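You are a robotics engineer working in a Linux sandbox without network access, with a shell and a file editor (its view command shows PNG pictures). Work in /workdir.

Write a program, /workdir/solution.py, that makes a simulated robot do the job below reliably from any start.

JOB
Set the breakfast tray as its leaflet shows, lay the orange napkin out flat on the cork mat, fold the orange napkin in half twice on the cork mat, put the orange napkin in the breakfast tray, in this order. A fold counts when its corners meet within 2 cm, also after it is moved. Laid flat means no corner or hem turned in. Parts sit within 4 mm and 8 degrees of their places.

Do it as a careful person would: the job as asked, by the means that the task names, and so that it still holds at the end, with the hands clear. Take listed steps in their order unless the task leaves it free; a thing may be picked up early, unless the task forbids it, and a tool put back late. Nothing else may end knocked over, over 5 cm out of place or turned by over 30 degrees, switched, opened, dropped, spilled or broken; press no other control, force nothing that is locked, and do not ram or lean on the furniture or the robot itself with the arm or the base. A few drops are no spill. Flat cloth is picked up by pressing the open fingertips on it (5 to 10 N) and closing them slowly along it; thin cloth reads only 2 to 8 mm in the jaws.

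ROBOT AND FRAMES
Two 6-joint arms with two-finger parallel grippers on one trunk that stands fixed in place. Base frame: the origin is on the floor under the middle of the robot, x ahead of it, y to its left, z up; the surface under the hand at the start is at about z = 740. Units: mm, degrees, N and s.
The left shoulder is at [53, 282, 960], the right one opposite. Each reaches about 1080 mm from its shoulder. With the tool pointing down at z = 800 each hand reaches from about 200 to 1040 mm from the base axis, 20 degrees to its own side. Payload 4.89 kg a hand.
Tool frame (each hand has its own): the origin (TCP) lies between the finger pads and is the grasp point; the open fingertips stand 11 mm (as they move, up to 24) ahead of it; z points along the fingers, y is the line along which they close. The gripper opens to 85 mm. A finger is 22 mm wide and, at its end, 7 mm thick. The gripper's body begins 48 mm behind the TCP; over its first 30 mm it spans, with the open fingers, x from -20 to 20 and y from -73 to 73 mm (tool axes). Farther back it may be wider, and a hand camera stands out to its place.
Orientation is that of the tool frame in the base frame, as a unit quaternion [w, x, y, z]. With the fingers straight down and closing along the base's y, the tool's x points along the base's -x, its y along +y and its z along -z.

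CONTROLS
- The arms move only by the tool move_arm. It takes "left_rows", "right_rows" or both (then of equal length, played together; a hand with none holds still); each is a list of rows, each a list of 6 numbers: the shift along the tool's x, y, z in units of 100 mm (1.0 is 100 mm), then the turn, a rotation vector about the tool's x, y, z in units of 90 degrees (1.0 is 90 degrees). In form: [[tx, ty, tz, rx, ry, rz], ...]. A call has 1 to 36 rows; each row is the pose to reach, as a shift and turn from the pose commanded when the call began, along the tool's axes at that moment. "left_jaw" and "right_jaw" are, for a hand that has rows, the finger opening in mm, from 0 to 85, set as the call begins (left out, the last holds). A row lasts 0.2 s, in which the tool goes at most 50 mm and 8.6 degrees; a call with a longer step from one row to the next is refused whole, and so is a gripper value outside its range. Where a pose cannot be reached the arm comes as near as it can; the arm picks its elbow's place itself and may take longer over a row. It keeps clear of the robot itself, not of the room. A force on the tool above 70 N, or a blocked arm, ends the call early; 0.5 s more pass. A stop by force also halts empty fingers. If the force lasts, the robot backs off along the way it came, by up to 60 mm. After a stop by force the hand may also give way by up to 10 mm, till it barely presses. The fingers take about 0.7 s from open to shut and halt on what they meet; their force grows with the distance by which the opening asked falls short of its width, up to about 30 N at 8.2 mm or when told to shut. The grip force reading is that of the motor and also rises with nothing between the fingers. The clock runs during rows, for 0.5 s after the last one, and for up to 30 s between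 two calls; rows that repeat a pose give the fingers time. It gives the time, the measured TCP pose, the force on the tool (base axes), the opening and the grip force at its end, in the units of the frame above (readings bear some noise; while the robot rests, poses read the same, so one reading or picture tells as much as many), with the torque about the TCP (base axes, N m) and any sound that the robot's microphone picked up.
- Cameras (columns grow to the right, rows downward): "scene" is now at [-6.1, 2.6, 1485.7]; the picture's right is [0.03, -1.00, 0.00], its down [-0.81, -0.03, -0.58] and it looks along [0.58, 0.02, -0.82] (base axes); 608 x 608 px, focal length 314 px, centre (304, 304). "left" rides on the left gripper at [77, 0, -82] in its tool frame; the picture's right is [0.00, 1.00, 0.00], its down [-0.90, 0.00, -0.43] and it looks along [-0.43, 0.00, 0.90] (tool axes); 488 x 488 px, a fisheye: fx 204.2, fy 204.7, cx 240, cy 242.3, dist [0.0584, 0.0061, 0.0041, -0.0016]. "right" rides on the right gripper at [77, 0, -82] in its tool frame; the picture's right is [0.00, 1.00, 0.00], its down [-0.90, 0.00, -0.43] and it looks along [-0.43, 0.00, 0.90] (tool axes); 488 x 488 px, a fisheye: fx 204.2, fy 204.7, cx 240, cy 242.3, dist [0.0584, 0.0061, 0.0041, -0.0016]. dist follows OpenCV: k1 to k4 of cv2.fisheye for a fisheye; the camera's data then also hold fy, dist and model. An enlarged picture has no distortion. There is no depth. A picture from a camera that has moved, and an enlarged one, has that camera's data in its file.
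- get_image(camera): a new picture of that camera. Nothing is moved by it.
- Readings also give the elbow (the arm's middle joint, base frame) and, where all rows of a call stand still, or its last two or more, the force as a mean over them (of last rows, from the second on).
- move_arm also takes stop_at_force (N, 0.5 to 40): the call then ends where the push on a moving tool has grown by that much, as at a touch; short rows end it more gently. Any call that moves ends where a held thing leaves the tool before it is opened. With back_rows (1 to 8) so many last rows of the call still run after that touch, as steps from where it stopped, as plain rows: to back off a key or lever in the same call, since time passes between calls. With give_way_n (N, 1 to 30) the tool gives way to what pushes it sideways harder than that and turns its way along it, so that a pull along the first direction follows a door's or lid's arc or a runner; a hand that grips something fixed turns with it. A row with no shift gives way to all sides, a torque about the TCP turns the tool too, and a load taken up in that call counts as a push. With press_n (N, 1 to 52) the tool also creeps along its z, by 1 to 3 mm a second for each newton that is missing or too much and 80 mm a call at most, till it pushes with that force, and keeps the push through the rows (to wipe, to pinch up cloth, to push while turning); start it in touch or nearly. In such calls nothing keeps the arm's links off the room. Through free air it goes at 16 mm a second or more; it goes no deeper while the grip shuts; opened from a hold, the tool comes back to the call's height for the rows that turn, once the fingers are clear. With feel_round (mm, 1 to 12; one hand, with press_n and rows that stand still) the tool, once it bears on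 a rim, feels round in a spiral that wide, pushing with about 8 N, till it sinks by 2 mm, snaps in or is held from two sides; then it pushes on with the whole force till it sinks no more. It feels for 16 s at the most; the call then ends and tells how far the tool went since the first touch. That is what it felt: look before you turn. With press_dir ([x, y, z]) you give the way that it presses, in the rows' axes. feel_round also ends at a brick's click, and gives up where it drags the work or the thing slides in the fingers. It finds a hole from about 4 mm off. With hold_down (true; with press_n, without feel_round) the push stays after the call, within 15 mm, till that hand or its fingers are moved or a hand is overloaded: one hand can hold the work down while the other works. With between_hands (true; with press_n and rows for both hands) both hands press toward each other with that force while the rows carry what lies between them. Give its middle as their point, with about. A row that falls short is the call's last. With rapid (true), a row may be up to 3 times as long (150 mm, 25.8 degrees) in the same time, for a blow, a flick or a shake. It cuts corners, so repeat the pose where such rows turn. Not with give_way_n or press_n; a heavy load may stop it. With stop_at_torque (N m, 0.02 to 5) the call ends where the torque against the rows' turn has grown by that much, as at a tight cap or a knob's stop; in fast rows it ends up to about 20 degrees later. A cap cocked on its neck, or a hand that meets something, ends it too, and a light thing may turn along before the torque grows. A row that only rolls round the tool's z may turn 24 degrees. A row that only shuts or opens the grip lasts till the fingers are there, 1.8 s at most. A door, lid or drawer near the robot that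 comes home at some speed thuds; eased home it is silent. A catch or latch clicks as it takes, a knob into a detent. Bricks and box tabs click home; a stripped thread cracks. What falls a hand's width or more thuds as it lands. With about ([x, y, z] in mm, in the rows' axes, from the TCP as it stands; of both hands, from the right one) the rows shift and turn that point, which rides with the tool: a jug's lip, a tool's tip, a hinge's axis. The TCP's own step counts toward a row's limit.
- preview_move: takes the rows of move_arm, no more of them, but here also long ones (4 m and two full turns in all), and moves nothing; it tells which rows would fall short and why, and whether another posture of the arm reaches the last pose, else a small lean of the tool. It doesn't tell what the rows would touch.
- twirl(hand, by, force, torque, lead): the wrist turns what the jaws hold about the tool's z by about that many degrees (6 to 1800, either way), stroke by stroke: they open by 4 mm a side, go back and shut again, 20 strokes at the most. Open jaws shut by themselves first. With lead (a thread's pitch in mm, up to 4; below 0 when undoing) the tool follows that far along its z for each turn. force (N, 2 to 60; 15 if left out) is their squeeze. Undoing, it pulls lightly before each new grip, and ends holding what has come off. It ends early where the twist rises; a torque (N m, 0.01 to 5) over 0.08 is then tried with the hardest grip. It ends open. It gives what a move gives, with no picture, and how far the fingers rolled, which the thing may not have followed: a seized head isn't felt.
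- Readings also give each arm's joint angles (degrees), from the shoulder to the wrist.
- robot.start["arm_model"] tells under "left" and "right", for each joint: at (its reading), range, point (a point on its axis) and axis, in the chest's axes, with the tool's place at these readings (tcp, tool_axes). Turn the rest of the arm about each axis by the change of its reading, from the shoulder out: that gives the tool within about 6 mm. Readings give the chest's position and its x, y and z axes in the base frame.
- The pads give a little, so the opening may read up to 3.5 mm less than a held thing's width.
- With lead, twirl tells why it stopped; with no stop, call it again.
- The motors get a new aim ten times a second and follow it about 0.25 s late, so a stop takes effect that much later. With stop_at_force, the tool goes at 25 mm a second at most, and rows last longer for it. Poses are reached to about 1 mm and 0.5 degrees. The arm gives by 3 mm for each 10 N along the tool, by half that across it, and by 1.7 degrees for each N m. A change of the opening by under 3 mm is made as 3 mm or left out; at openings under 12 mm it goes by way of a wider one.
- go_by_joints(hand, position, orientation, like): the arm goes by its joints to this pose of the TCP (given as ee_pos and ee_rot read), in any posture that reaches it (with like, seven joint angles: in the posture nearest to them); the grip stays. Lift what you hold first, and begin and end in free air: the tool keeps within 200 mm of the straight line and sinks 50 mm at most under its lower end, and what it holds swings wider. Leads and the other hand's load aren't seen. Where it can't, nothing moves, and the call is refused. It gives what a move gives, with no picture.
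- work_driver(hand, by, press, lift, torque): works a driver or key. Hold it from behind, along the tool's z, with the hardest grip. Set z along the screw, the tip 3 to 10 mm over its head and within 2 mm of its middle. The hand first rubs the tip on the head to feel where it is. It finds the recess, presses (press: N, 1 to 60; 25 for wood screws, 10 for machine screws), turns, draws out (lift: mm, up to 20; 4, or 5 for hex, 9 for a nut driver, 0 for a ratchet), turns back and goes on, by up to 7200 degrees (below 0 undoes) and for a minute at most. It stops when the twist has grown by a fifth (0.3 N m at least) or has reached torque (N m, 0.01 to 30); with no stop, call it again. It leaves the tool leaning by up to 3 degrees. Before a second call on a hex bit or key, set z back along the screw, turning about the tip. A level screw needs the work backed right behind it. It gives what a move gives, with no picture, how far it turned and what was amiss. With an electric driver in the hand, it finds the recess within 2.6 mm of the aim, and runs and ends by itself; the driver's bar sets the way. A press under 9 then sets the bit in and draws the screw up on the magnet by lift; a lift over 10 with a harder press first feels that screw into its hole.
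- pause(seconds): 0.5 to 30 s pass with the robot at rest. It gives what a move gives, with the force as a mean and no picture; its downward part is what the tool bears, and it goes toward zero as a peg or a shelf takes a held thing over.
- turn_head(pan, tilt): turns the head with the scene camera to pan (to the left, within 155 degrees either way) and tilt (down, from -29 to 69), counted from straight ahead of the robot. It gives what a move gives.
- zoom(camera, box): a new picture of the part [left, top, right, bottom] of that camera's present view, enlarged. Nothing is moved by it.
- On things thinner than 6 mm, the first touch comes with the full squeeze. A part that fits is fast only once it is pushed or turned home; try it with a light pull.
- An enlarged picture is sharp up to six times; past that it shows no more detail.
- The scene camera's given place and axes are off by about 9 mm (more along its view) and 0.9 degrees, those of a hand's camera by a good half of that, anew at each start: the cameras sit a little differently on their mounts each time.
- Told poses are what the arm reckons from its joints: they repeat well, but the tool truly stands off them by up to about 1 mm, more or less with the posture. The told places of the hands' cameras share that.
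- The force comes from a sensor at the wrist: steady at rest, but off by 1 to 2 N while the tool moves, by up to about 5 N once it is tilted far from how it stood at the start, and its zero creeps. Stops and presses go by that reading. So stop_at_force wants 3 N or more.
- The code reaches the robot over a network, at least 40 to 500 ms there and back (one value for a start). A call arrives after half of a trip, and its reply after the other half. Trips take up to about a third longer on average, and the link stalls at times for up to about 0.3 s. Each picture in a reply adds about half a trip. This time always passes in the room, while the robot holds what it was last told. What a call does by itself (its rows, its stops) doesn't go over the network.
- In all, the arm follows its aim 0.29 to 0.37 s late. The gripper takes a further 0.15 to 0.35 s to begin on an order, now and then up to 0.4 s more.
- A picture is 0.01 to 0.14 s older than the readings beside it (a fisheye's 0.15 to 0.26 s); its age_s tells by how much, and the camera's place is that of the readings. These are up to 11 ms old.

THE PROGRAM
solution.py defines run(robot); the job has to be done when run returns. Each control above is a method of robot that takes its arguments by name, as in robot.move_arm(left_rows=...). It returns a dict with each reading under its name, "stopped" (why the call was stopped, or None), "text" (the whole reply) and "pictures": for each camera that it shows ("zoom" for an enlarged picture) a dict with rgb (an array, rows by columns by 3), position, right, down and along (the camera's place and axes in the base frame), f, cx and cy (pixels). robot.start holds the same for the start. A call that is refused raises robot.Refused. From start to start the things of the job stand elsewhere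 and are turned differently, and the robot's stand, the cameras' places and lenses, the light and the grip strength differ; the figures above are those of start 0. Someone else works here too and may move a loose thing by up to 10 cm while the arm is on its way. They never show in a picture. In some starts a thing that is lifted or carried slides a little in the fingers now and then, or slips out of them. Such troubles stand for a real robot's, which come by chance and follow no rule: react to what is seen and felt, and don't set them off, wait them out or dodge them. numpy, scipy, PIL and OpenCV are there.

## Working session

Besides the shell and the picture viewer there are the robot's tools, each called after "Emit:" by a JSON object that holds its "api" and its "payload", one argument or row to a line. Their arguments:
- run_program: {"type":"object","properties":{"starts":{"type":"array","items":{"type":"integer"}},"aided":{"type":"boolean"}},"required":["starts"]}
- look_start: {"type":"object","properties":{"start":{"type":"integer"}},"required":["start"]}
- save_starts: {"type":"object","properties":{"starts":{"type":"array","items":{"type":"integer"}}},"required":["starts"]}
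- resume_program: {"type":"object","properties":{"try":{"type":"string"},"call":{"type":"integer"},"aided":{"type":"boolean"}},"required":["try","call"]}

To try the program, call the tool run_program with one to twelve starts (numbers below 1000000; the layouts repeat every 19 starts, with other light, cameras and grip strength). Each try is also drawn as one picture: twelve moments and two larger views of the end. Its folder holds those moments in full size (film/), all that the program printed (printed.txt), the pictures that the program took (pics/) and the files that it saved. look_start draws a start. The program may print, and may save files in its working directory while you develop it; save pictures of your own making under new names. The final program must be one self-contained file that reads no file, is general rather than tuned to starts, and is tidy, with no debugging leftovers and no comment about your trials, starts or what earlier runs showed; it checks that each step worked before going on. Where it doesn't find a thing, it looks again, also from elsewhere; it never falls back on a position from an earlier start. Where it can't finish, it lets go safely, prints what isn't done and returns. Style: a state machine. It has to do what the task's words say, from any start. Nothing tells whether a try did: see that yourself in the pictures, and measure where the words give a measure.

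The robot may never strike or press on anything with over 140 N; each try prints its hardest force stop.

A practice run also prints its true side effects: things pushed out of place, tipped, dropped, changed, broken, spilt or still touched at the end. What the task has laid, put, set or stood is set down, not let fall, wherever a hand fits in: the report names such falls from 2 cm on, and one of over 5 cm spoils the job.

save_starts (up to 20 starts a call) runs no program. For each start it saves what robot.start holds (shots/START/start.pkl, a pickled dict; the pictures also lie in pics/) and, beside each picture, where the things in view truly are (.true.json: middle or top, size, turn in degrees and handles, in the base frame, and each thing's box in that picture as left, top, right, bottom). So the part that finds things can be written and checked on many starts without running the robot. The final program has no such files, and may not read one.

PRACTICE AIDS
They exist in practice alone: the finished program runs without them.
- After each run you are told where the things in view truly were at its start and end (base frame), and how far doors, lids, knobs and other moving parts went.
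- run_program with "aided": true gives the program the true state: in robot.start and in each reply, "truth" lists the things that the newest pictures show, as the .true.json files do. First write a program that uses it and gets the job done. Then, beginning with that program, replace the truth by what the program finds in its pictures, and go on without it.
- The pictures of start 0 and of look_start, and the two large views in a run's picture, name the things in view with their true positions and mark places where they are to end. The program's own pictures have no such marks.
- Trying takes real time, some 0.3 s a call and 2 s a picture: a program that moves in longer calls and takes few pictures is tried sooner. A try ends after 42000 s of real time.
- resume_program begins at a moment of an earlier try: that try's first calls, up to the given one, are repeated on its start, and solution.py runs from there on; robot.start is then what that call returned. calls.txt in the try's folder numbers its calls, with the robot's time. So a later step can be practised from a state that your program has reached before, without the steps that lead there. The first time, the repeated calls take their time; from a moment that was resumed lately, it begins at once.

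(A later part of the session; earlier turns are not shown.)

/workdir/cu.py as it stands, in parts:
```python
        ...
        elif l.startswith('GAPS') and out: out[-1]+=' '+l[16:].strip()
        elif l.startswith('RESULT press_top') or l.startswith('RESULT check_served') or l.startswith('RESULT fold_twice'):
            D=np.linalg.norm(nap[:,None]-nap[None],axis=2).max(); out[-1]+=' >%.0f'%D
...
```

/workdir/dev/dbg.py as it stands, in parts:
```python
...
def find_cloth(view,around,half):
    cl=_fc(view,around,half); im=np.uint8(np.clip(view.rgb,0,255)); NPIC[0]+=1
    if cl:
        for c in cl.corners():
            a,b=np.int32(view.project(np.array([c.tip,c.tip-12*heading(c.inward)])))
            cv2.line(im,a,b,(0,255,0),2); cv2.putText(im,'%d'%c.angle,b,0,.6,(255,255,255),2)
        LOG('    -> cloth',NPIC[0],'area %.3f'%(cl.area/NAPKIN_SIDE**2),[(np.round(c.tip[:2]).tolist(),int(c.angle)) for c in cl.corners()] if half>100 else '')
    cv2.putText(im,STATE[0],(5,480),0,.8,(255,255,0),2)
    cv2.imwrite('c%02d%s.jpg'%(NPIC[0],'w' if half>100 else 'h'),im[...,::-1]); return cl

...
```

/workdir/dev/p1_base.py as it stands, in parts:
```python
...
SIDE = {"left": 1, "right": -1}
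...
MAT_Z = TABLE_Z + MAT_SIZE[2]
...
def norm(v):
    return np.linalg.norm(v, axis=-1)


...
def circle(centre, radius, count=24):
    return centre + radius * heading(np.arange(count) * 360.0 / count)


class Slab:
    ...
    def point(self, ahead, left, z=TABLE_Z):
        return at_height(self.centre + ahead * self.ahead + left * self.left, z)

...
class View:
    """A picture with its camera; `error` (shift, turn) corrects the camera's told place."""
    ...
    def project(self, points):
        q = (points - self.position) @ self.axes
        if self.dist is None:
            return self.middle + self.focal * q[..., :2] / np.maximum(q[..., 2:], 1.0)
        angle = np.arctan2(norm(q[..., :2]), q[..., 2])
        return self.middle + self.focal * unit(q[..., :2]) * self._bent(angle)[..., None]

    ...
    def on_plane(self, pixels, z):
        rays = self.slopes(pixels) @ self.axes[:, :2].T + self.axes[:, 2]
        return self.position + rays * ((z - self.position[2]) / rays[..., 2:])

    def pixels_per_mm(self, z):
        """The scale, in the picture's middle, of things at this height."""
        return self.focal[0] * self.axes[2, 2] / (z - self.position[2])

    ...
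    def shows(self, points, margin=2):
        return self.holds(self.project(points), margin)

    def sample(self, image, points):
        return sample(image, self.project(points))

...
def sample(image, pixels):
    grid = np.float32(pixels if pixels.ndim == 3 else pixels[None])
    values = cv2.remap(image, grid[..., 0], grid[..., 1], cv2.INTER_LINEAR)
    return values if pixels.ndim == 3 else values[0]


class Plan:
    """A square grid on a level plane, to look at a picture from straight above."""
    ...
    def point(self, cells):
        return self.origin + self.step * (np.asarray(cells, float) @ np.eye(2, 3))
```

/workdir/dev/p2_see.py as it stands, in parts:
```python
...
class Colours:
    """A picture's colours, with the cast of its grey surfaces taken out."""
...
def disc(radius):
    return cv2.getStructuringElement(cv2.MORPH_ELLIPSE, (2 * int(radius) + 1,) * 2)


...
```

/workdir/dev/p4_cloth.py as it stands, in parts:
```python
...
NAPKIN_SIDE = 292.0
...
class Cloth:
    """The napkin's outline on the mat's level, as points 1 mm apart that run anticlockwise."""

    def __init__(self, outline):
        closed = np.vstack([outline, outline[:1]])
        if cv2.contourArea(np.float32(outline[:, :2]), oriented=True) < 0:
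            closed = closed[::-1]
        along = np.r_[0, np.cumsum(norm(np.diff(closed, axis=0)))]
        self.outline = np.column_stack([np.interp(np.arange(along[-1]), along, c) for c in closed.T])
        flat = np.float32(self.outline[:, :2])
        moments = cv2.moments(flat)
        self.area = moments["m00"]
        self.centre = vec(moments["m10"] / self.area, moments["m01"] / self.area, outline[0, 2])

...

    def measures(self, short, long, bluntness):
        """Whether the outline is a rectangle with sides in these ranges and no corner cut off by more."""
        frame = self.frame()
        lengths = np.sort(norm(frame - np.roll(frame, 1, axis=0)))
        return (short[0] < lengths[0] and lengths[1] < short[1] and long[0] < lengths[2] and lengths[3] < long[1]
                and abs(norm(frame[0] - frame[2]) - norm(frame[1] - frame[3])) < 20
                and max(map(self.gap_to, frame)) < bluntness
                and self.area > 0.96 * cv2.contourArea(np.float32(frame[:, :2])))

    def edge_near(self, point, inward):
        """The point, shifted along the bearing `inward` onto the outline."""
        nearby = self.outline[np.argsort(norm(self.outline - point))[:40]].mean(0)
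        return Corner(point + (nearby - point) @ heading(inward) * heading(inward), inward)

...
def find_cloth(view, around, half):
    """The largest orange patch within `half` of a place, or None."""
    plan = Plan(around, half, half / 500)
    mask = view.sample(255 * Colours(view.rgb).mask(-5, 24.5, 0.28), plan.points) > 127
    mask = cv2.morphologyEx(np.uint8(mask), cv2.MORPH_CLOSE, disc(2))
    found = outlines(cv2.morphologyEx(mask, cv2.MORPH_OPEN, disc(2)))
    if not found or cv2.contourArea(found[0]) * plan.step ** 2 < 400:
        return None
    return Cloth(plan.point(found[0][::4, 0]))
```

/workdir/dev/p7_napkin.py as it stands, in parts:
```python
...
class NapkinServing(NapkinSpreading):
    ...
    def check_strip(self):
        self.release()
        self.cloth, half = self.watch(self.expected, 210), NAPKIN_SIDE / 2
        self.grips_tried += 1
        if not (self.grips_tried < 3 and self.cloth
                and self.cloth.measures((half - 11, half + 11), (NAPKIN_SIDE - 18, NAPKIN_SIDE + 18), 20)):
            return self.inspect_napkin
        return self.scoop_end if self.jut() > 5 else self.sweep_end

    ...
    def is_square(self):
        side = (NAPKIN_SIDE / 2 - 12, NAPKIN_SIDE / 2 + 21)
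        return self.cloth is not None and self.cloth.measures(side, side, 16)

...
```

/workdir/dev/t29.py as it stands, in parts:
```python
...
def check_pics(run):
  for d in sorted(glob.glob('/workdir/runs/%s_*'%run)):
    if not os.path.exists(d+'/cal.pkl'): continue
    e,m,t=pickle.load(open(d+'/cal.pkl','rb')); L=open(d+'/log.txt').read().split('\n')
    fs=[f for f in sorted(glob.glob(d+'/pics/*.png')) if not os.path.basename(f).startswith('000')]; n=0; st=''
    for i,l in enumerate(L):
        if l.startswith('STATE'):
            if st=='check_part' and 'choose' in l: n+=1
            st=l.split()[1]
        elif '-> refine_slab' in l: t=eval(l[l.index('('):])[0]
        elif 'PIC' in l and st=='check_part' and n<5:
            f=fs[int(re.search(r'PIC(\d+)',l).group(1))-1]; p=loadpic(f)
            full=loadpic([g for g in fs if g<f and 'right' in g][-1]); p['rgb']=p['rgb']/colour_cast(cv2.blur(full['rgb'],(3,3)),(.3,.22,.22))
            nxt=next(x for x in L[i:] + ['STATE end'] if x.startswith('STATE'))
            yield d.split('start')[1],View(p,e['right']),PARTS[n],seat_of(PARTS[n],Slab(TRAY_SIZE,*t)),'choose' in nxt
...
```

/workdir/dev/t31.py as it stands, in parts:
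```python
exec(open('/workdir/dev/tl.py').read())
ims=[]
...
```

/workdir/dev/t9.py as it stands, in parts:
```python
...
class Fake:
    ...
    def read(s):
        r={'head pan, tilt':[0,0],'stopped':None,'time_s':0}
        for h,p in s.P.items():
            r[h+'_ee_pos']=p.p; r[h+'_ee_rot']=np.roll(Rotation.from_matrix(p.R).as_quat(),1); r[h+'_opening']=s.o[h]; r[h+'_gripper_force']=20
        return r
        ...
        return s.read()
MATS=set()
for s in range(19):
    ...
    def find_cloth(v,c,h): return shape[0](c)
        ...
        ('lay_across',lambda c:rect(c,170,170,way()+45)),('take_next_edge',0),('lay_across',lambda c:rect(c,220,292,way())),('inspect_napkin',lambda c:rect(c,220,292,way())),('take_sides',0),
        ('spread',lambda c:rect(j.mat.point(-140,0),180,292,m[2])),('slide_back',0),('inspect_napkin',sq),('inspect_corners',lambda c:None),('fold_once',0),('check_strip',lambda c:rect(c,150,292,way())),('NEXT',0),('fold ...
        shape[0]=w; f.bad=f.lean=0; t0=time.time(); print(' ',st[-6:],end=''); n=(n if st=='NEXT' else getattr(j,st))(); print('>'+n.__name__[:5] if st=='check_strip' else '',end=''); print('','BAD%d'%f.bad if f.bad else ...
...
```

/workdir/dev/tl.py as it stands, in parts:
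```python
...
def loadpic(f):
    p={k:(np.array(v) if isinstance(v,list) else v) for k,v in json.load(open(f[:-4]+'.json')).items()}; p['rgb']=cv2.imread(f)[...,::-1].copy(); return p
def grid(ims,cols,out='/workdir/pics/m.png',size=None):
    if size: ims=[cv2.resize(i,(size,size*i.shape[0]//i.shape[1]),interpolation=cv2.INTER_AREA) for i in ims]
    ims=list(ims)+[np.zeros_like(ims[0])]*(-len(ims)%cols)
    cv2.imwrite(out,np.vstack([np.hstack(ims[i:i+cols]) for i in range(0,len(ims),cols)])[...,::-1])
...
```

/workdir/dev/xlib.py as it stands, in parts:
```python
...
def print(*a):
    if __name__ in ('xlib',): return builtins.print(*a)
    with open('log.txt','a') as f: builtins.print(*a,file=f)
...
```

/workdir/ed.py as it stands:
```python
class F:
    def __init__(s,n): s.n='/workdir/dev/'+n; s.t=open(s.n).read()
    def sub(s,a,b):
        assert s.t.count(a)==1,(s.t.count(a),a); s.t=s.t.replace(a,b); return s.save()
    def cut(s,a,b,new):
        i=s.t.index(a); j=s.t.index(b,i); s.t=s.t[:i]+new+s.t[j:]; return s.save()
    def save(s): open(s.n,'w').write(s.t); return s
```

View /workdir/pics/m.png

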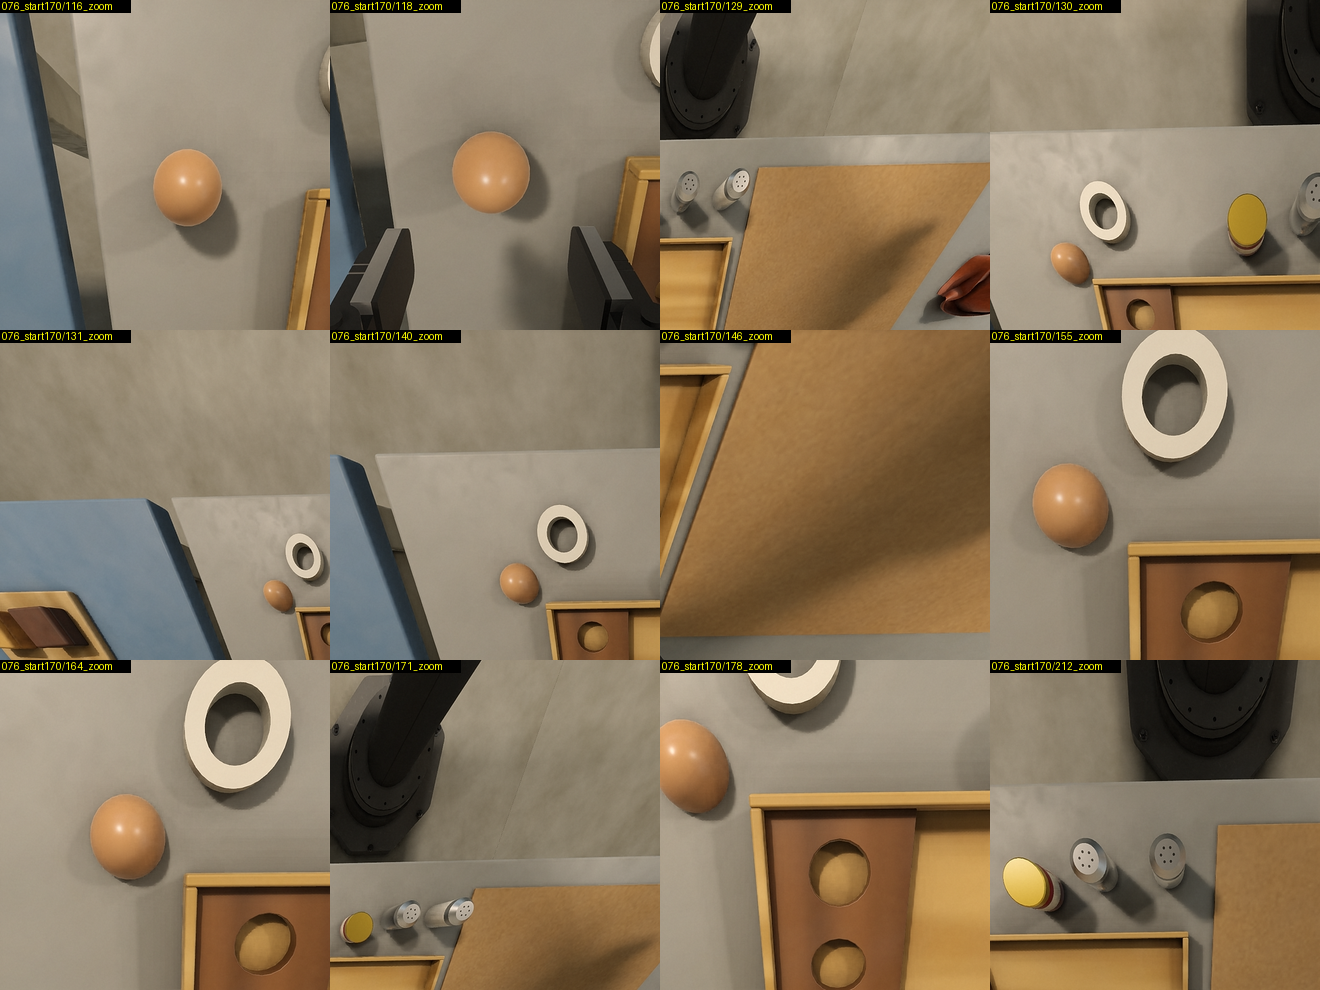

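```bash
cd /workdir; cat dev/tl.py; cat runs/074_start163/pics/006_zoom.json | head -c 600; cat > dev/ua.py <<'E'
exec(open('/workdir/dev/tl.py').read())
import sys,os
from multiprocessing import Pool
def one(d):
    seq=[]
    for f in sorted(glob.glob(d+'/pics/*_zoom.png')):
        v=View(loadpic(f))
        if v.position[2]<930: continue
        c=v.on_plane(np.array([244.,244.]),MAT_Z); half=244/v.pixels_per_mm(MAT_Z)
        if half<130 or norm(c)>1500: continue
        cl=find_cloth(v,c,min(half*1.2,330))
        if cl and cl.area>.12*292**2 and v.shows(cl.outline,3).all(): seq.append((f,cl.area/292**2,cl,v))
    flat=[i for i,s in enumerate(seq) if s[1]>.9]
    ims=[]
    if flat:
        i=flat[-1]; pick=[seq[i]]+seq[i+1:i+2]+seq[-2:]
        for f,a,cl,v in pick:
            p=v.project(cl.outline); lo,hi=p.min(0),p.max(0); m=(lo+hi)/2; r=max(hi-lo)/2*1.12
            M=np.array([[1,0,r-m[0]],[0,1,r-m[1]]])*S/(2*r)
            im=cv2.warpAffine(np.uint8(v.rgb)[...,::-1].copy(),M,(S,S),flags=cv2.INTER_AREA)
            cv2.putText(im,d.split('start')[1]+' '+os.path.basename(f)[:3],(2,12),0,.45,(255,255,255),1); ims.append(im)
    while len(ims)<4: ims.append(np.zeros((S,S,3),np.uint8))
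    return d,' '.join('%.0f'%(100*s[1]) for s in seq),np.hstack(ims)
S=180
ds=sorted(glob.glob('/workdir/runs/%s_*'%sys.argv[1]))
with Pool(6) as p: R=p.map(one,ds)
for d,s,_ in R: print(d.split('start')[1],s)
rows=[r[2] for r in R]
if len(rows)%2: rows.append(rows[0]*0)
cv2.imwrite('/workdir/pics/m.png',np.vstack([np.hstack(rows[i:i+2]) for i in range(0,len(rows),2)]))
E
python3 dev/ua.py 074
```

```text
import pickle,time,glob,json,sys,os
for f in sorted(glob.glob('/workdir/dev/p[1-8]_*.py')): exec(compile(open(f).read(),f,'exec'))
np.set_printoptions(precision=1, suppress=True, linewidth=200)
def T(truth,n,key='centre'): return next(t for t in truth if t['name']==n and key in t)
def loadpic(f):
    p={k:(np.array(v) if isinstance(v,list) else v) for k,v in json.load(open(f[:-4]+'.json')).items()}; p['rgb']=cv2.imread(f)[...,::-1].copy(); return p
def grid(ims,cols,out='/workdir/pics/m.png',size=None):
    if size: ims=[cv2.resize(i,(size,size*i.shape[0]//i.shape[1]),interpolation=cv2.INTER_AREA) for i in ims]
    ims=list(ims)+[np.zeros_like(ims[0])]*(-len(ims)%cols)
    cv2.imwrite(out,np.vstack([np.hstack(ims[i:i+cols]) for i in range(0,len(ims),cols)])[...,::-1])
def pics_after(d,state):
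    fs=sorted(glob.glob(d+'/pics/*.png')); fs=[f for f in fs if not os.path.basename(f).startswith('000')]
    L=open(d+'/log.txt').read().split('\n'); import re
    return [(fs[int(re.search(r'PIC(\d+)',L[i+1]).group(1))-1],L[i-1]) for i in range(len(L)-1) if L[i]=='STATE '+state and 'PIC' in L[i+1]]
{"position": [783.2, -178.9, 1131.0], "right": [0.0022, 1.0, -0.003], "down": [0.9031, -0.0007, 0.4295], "along": [0.4295, -0.0036, -0.9031], "f": 327.4, "cx": 287.1, "cy": 392.2, "age_s": 0.194}163 20 20 15 18 44 65 62 62 69 101 52 27 27 27
164 28 28 27 48 61 77 83 70 106 55 29 29 26
165 17 18 23 36 64 66 69 100 101 101 101 51 27 27 26
166 20 20 31 58 75 70 97 50 26 26 26
167 19 19 29 50 66 68 63 96 77 77 71 102 102 52 52 29 23 24 52 73 73 70 102 102 51 27 27 27
168 23 24 38 31 30 24 21 23 24 35 21 25 31 39 40 62 63 65 100 101 53 28 28 28
169 22 22 35 35 78 79 69 101 102 52 28 28 25
170 
171 23 23 28 34 39 65 66 40 37 34 35 54 57 63 103 53 28 28 26
172 20 20 32 27 39 31 25 45 38 34 49 66 67 64 99 100 100 51 27 27 26
173 20 20 30 30 57 76 72 65 101 102 51 28 28 27
174 26 26 26 25 41 62 71 72 67 99 50 27 27 26
```

View /workdir/pics/m.png

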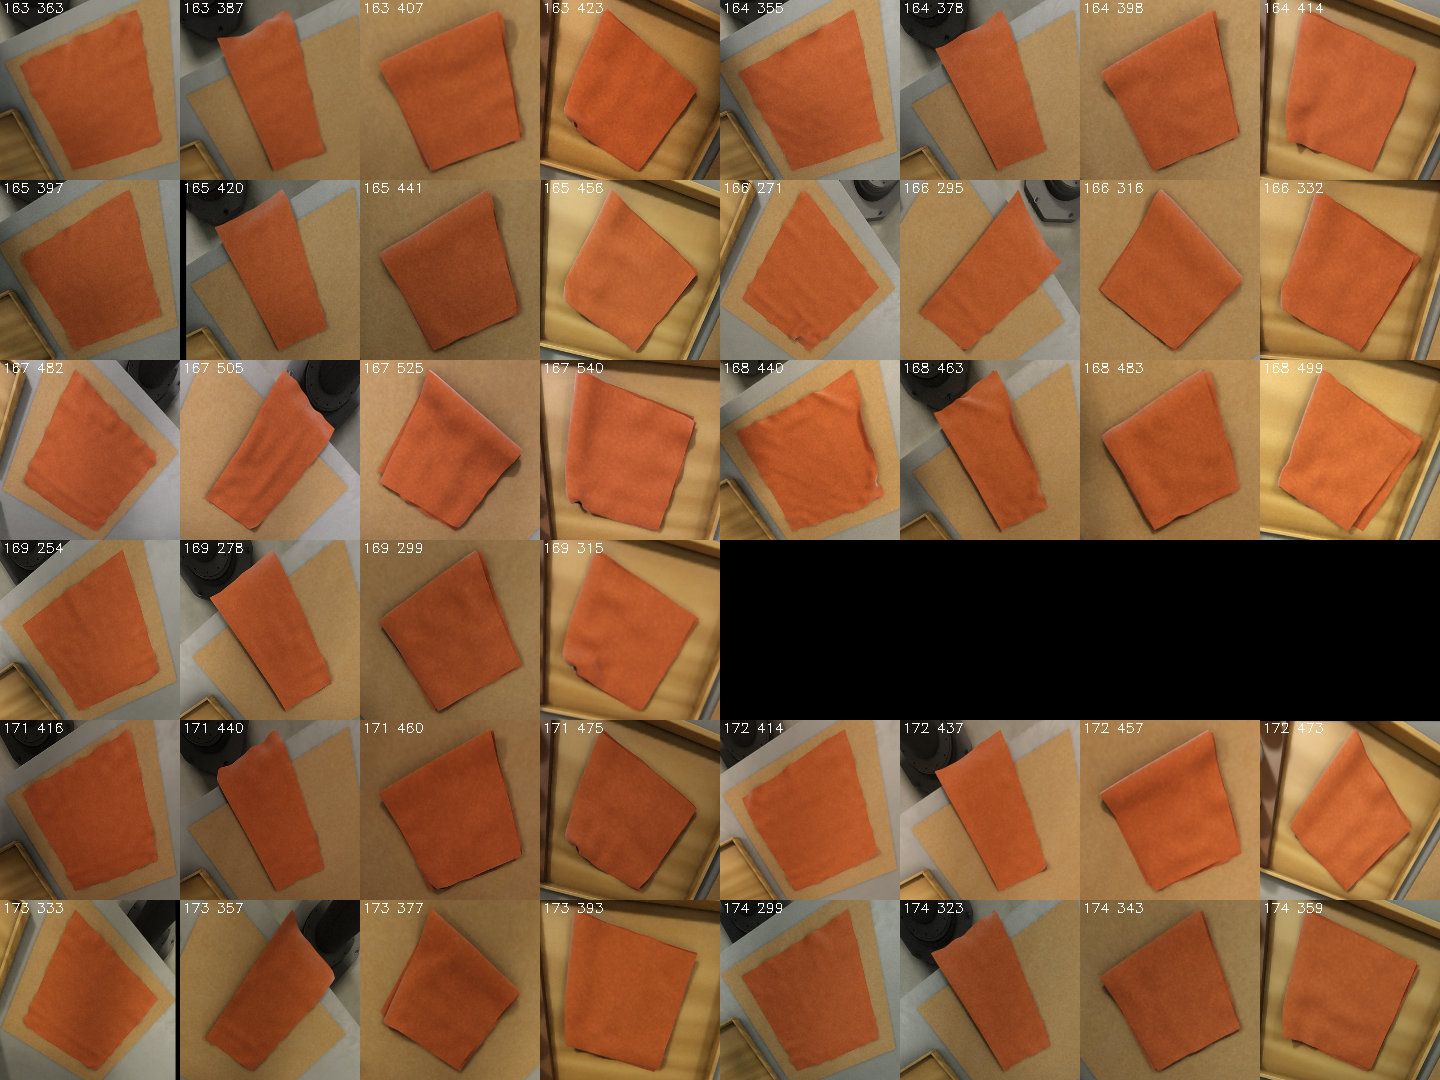

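```bash
cd /workdir && cat > dev/t32.py <<'E'
exec(open('/workdir/dev/tl.py').read())
import re
out=[]
for d in sorted(glob.glob('/workdir/runs/0[5-7]*')):
    if not os.path.exists(d+'/cal.pkl') or not os.path.exists(d+'/log.txt'): continue
    L=open(d+'/log.txt').read().split('\n'); fs=[f for f in sorted(glob.glob(d+'/pics/*.png')) if not os.path.basename(f).startswith('000')]
    npic=max([int(m) for m in re.findall(r'PIC(\d+)','\n'.join(L))] or [0]); off=len(fs)-npic
    err,m,t=pickle.load(open(d+'/cal.pkl','rb')); st=''; pic=nap=clothpic=None
    for l in L:
        if l.startswith('STATE'): st=l.split()[1]
        g=re.search(r'camera=(\w+) PIC(\d+)',l)
        if g: pic=(g.group(1),int(g.group(2)))
        if l.startswith('     nap'): nap=np.array(json.loads(l[9:l.rindex(']')+1]))+.5
        if l.startswith('    -> cloth'): clothpic=pic
        if l.startswith(('RESULT press_top','RESULT check_served','RESULT fold_twice','RESULT check_strip')) and nap is not None and clothpic[0] in SIDE:
            f=fs[clothpic[1]-1+off]; v=View(loadpic(f),err[clothpic[0]]); c=v.on_plane(np.array([244.,244.]),MAT_Z)
            cl=find_cloth(v,c,230)
            if cl is None: continue
            D=norm(nap[:,None]-nap[None]); 
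            out.append(dict(d=os.path.basename(d),what=l.split()[1],f=f,err=err[clothpic[0]],nap=nap,D=D.max() if 'strip' not in l else np.sort(D,1)[:,1].max(),mat=m,centre=cl.centre))
pickle.dump(out,open('/workdir/dev/folds.pkl','wb'))
side=(NAPKIN_SIDE/2-12,NAPKIN_SIDE/2+21)
ims=[]
for o in out:
    if o['what']=='check_strip': continue
    v=View(loadpic(o['f']),o['err']); cl=find_cloth(v,o['centre'],200); ok=cl.measures(side,side,16); o['ok']=ok
    if o['D']>17 and ok and o['what']!='check_served':
        pl=Plan(cl.centre,105,0.9); im=np.uint8(v.sample(v.rgb,pl.points)).copy()
        for p in o['nap']: q=v.on_plane(v.project(p),MAT_Z); cv2.circle(im,np.int32((q-pl.origin)[:2]/pl.step),2,(0,255,0),-1)
        cv2.putText(im,'%s %s %d'%(o['d'].replace('start',''),o['what'][:5],o['D']),(2,12),0,.42,(255,255,255),1); ims.append(im)
print(len(out),Counter((o['what'],o.get('ok'),o['D']>20) for o in out))
grid(ims,6)
E
python3 dev/t32.py
```

```text
155 Counter({('check_served', True, np.False_): 35, ('check_strip', None, np.False_): 34, ('fold_twice', True, np.False_): 33, ('press_top_corner', True, np.False_): 17, ('check_strip', None, np.True_): 11, ('fold_twice', True, np.True_): 10, ('check_served', True, np.True_): 8, ('press_top_corner', True, np.True_): 6, ('fold_twice', np.False_, np.True_): 1})
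```

View /workdir/pics/m.png

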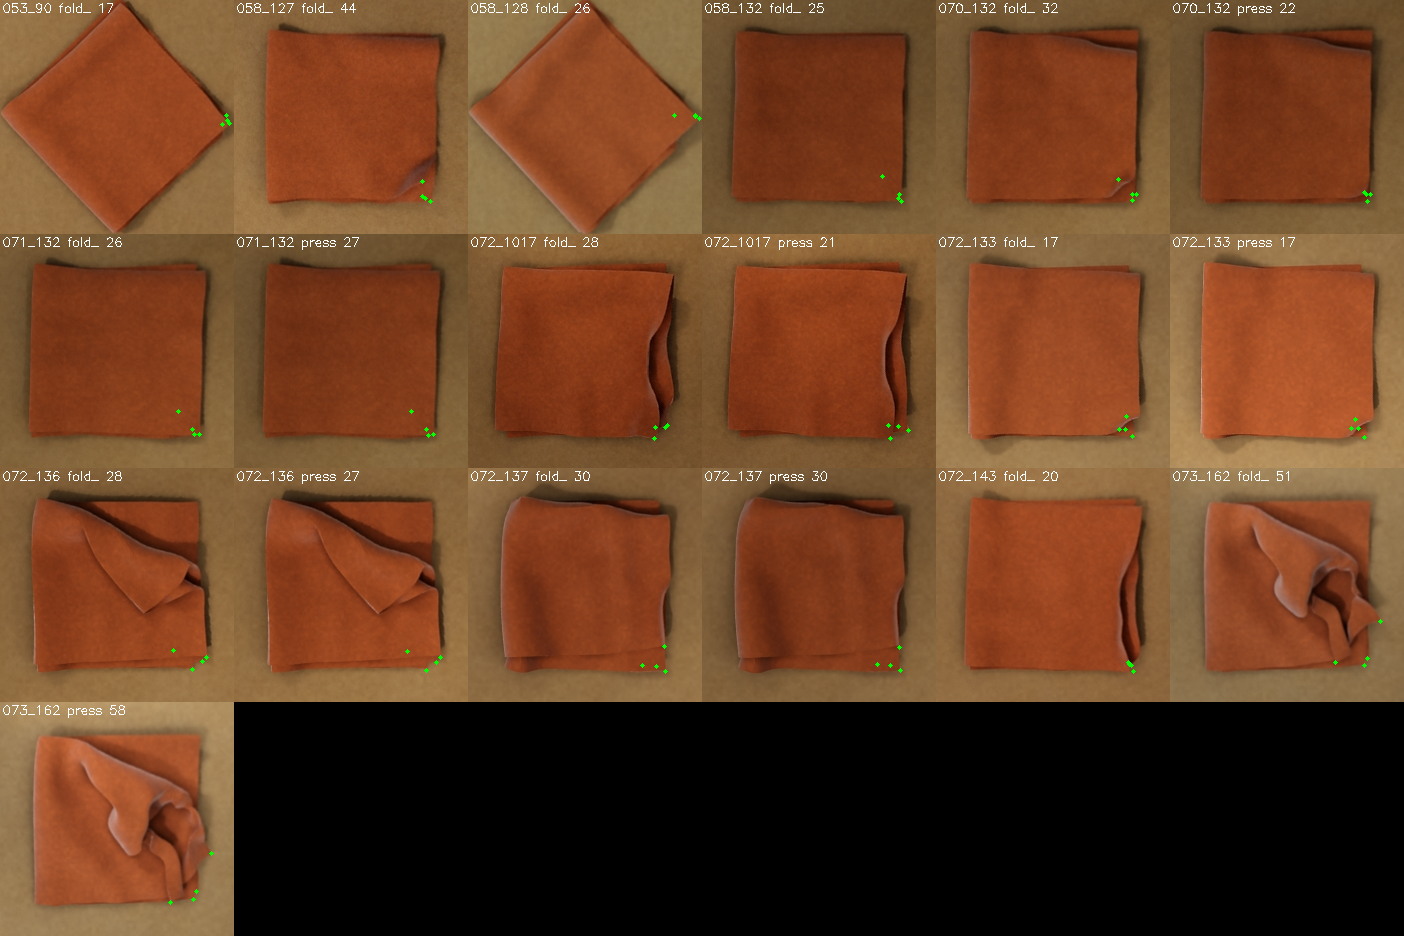

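```bash
cd /workdir && cat > dev/t33.py <<'E'
exec(open('/workdir/dev/tl.py').read())
def rumple(view,cloth,margin=20):
    plan=Plan(cloth.centre,170,1.0)
    inside=cv2.fillPoly(np.zeros(plan.points.shape[:2],np.uint8),[np.int32(cloth.outline-plan.origin)[:,:2].copy()],1)
    shade=np.log(view.sample(Colours(view.rgb).light,plan.points)+10)
    fine=cv2.GaussianBlur(shade,(0,0),1.0)
    steep=np.hypot(*np.gradient(fine))*cv2.erode(inside,disc(margin))
    return [int((steep>t).sum()) for t in (.02,.03,.045,.06)]
R=[]
for o in pickle.load(open('/workdir/dev/folds.pkl','rb')):
    v=View(loadpic(o['f']),o['err']); cl=find_cloth(v,o['centre'],200)
    R.append((o['what'],rumple(v,cl),o['d'],int(o['D'])))
for w in ('fold_twice','check_strip','check_served'):
    r=sorted([x for x in R if x[0]==w],key=lambda x:-x[1][1]); print(w,len(r))
    for x in r[:10]: print('  ',x[1:])
E
python3 dev/t33.py
```

```text
fold_twice 44
   ([4022, 2796, 1958, 1597], '073_start162', 51)
   ([2734, 1893, 1238, 870], '072_start136', 28)
   ([2826, 1202, 499, 311], '072_start1017', 46)
   ([543, 302, 173, 89], '058_start124', 15)
   ([391, 127, 91, 76], '072_start1017', 28)
   ([907, 43, 0, 0], '072_start135', 14)
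   ([64, 43, 27, 14], '072_start143', 20)
   ([374, 11, 0, 0], '072_start140', 8)
   ([221, 10, 0, 0], '053_start86', 12)
   ([403, 8, 0, 0], '058_start122', 12)
check_strip 45
   ([2268, 883, 250, 92], '073_start162', 24)
   ([1666, 801, 180, 55], '073_start147', 76)
   ([972, 201, 52, 18], '072_start136', 24)
   ([492, 54, 19, 3], '072_start1017', 28)
   ([283, 22, 0, 0], '073_start151', 4)
   ([773, 11, 0, 0], '072_start135', 15)
   ([434, 2, 0, 0], '058_start122', 7)
   ([150, 2, 0, 0], '058_start132', 24)
   ([46, 0, 0, 0], '053_start76', 11)
   ([14, 0, 0, 0], '053_start77', 10)
check_served 43
   ([2353, 1567, 1006, 729], '072_start136', 27)
   ([2185, 1381, 1064, 874], '073_start162', 48)
   ([805, 371, 178, 54], '073_start151', 10)
   ([459, 172, 31, 0], '058_start127', 42)
   ([533, 163, 25, 0], '058_start124', 14)
   ([386, 139, 67, 4], '073_start150', 12)
   ([737, 59, 0, 0], '053_start76', 16)
   ([177, 43, 36, 32], '058_start122', 18)
   ([409, 16, 0, 0], '053_start86', 8)
   ([290, 14, 0, 0], '073_start145', 8)
```

```bash
cd /workdir && python3 - <<'E'
from ed import F
f=F('p4_cloth.py')
f.sub('''    """The napkin's outline on the mat's level, as points 1 mm apart that run anticlockwise."""

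    def __init__(self, outline):
''','''    """The napkin's outline on the mat's level, as points 1 mm apart that run anticlockwise."""

    def __init__(self, outline, view=None):
        self.view = view
''')
f.sub('''    def measures(self''','''    def ridges(self):
        """The area of the shadow lines that flaps and rumples draw well inside the outline."""
        plan = Plan(self.centre, 170)
        shade = np.log(self.view.sample(Colours(self.view.rgb).light, plan.points) + 10)
        steep = np.hypot(*np.gradient(cv2.GaussianBlur(shade, (0, 0), 1.0)))
        inside = cv2.fillPoly(np.zeros(shade.shape, np.uint8), [np.int32((self.outline - plan.origin)[:, :2])], 1)
        steep = steep[cv2.erode(inside, disc(20)) > 0]
        return np.sum(steep > max(0.03, 3.5 * np.median(steep)))

    def measures(self''')
f.sub('''Cloth(plan.point(found[0][::4, 0]))''','''Cloth(plan.point(found[0][::4, 0]), view)''')
E
cat > dev/t33.py <<'E'
exec(open('/workdir/dev/tl.py').read())
R=[]; rng=np.random.default_rng(0)
for o in pickle.load(open('/workdir/dev/folds.pkl','rb')):
    p=loadpic(o['f']); cl=find_cloth(View(p,o['err']),o['centre'],200); a=cl.ridges()
    p['rgb']=np.clip(p['rgb']*.6+rng.normal(0,4,p['rgb'].shape),0,255); cl.view=View(p,o['err'])
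    R.append((o['what'],int(a),int(cl.ridges()),o['d'],int(o['D'])))
for w in ('fold_twice','check_strip','check_served'):
    r=sorted([x for x in R if x[0]==w],key=lambda x:-x[1]); print(w,len(r),'noisy max of rest',max(x[2] for x in r[4:]))
    for x in r[:6]: print('  ',x[1:])
E
python3 dev/t33.py
```

```text
fold_twice 44 noisy max of rest 112
   (1969, 1840, '073_start162', 51)
   (1695, 1522, '072_start136', 28)
   (620, 494, '072_start1017', 46)
   (302, 290, '058_start124', 15)
   (127, 112, '072_start1017', 28)
   (43, 42, '072_start143', 20)
check_strip 45 noisy max of rest 32
   (883, 785, '073_start162', 24)
   (801, 718, '073_start147', 76)
   (201, 193, '072_start136', 24)
   (54, 52, '072_start1017', 28)
   (22, 32, '073_start151', 4)
   (11, 9, '072_start135', 15)
check_served 43 noisy max of rest 142
   (1508, 1286, '072_start136', 27)
   (1243, 1201, '073_start162', 48)
   (371, 337, '073_start151', 10)
   (172, 138, '058_start127', 42)
   (163, 142, '058_start124', 14)
   (139, 141, '073_start150', 12)
```

```bash
cd /workdir && python3 - <<'E'
from ed import F
f=F('p4_cloth.py')
f.sub('''    def edge_near(self''','''    def is_neat(self, short, long, bluntness):
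        return self.measures(short, long, bluntness) and self.ridges() < 700

    def edge_near(self''')
f=F('p7_napkin.py')
f.sub('''self.cloth.measures((half - 11''','''self.cloth.is_neat((half - 11''').sub('''self.cloth.measures(side, side, 16)''','''self.cloth.is_neat(side, side, 16)''')
F('t9.py').sub("MATS=set()","Cloth.ridges=lambda c:0\nMATS=set()")
E
python3 cu.py 053 055 056 057 058 072 073 | awk '/^[0-9]/{p=($2%19==10)} p'
```

```text
053 86  3: 8/4  0: 1/17 1:11/4  2: 2/0  op0.96 v7
        3: 5/3  0: 1/16 1:10/5  2: 1/0  op0.97 v6 >13 >9
058 124 1: 2/0  0: 4/0  3: 7/0  2: 2/11 op0.98 v10 >16 >14
072 1017 1: 3/0  0: 0/0  3:10/0  2: 1/0  op0.98 v9 [6, 9, 6, 8] >28 >22
        1: 5/3  2: 1/4  3:14/17 0: 0/1  op0.97 v5 [5, 5, 5, 6] >46
072 143 2:86/0  3:47/10 0:35/4  1: 0/33 op0.84 v10
        1: 2/0  0: 0/0  3: 4/0  2: 0/0  op1.0 v8 [7, 8, 4, 3] >20 >14 >12
073 162 2: 0/4  1: 3/0  0: 6/0  3: 5/3  op0.97 v11 [9, 13, 7, 9] ---- >51 >58 >48
```

```bash
cd /workdir && python3 dev/t9.py | grep -c "served" ; cat > fin <<'E'
#!/bin/bash
cd /workdir; ./mk p1_base.py p2_see.py p3_parts.py p4_cloth.py p5_body.py p6_tray.py p7_napkin.py p9_main.py
E
chmod +x fin; ./fin; cp -r dev keep/dev077
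```

```text
13
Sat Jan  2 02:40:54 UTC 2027
```

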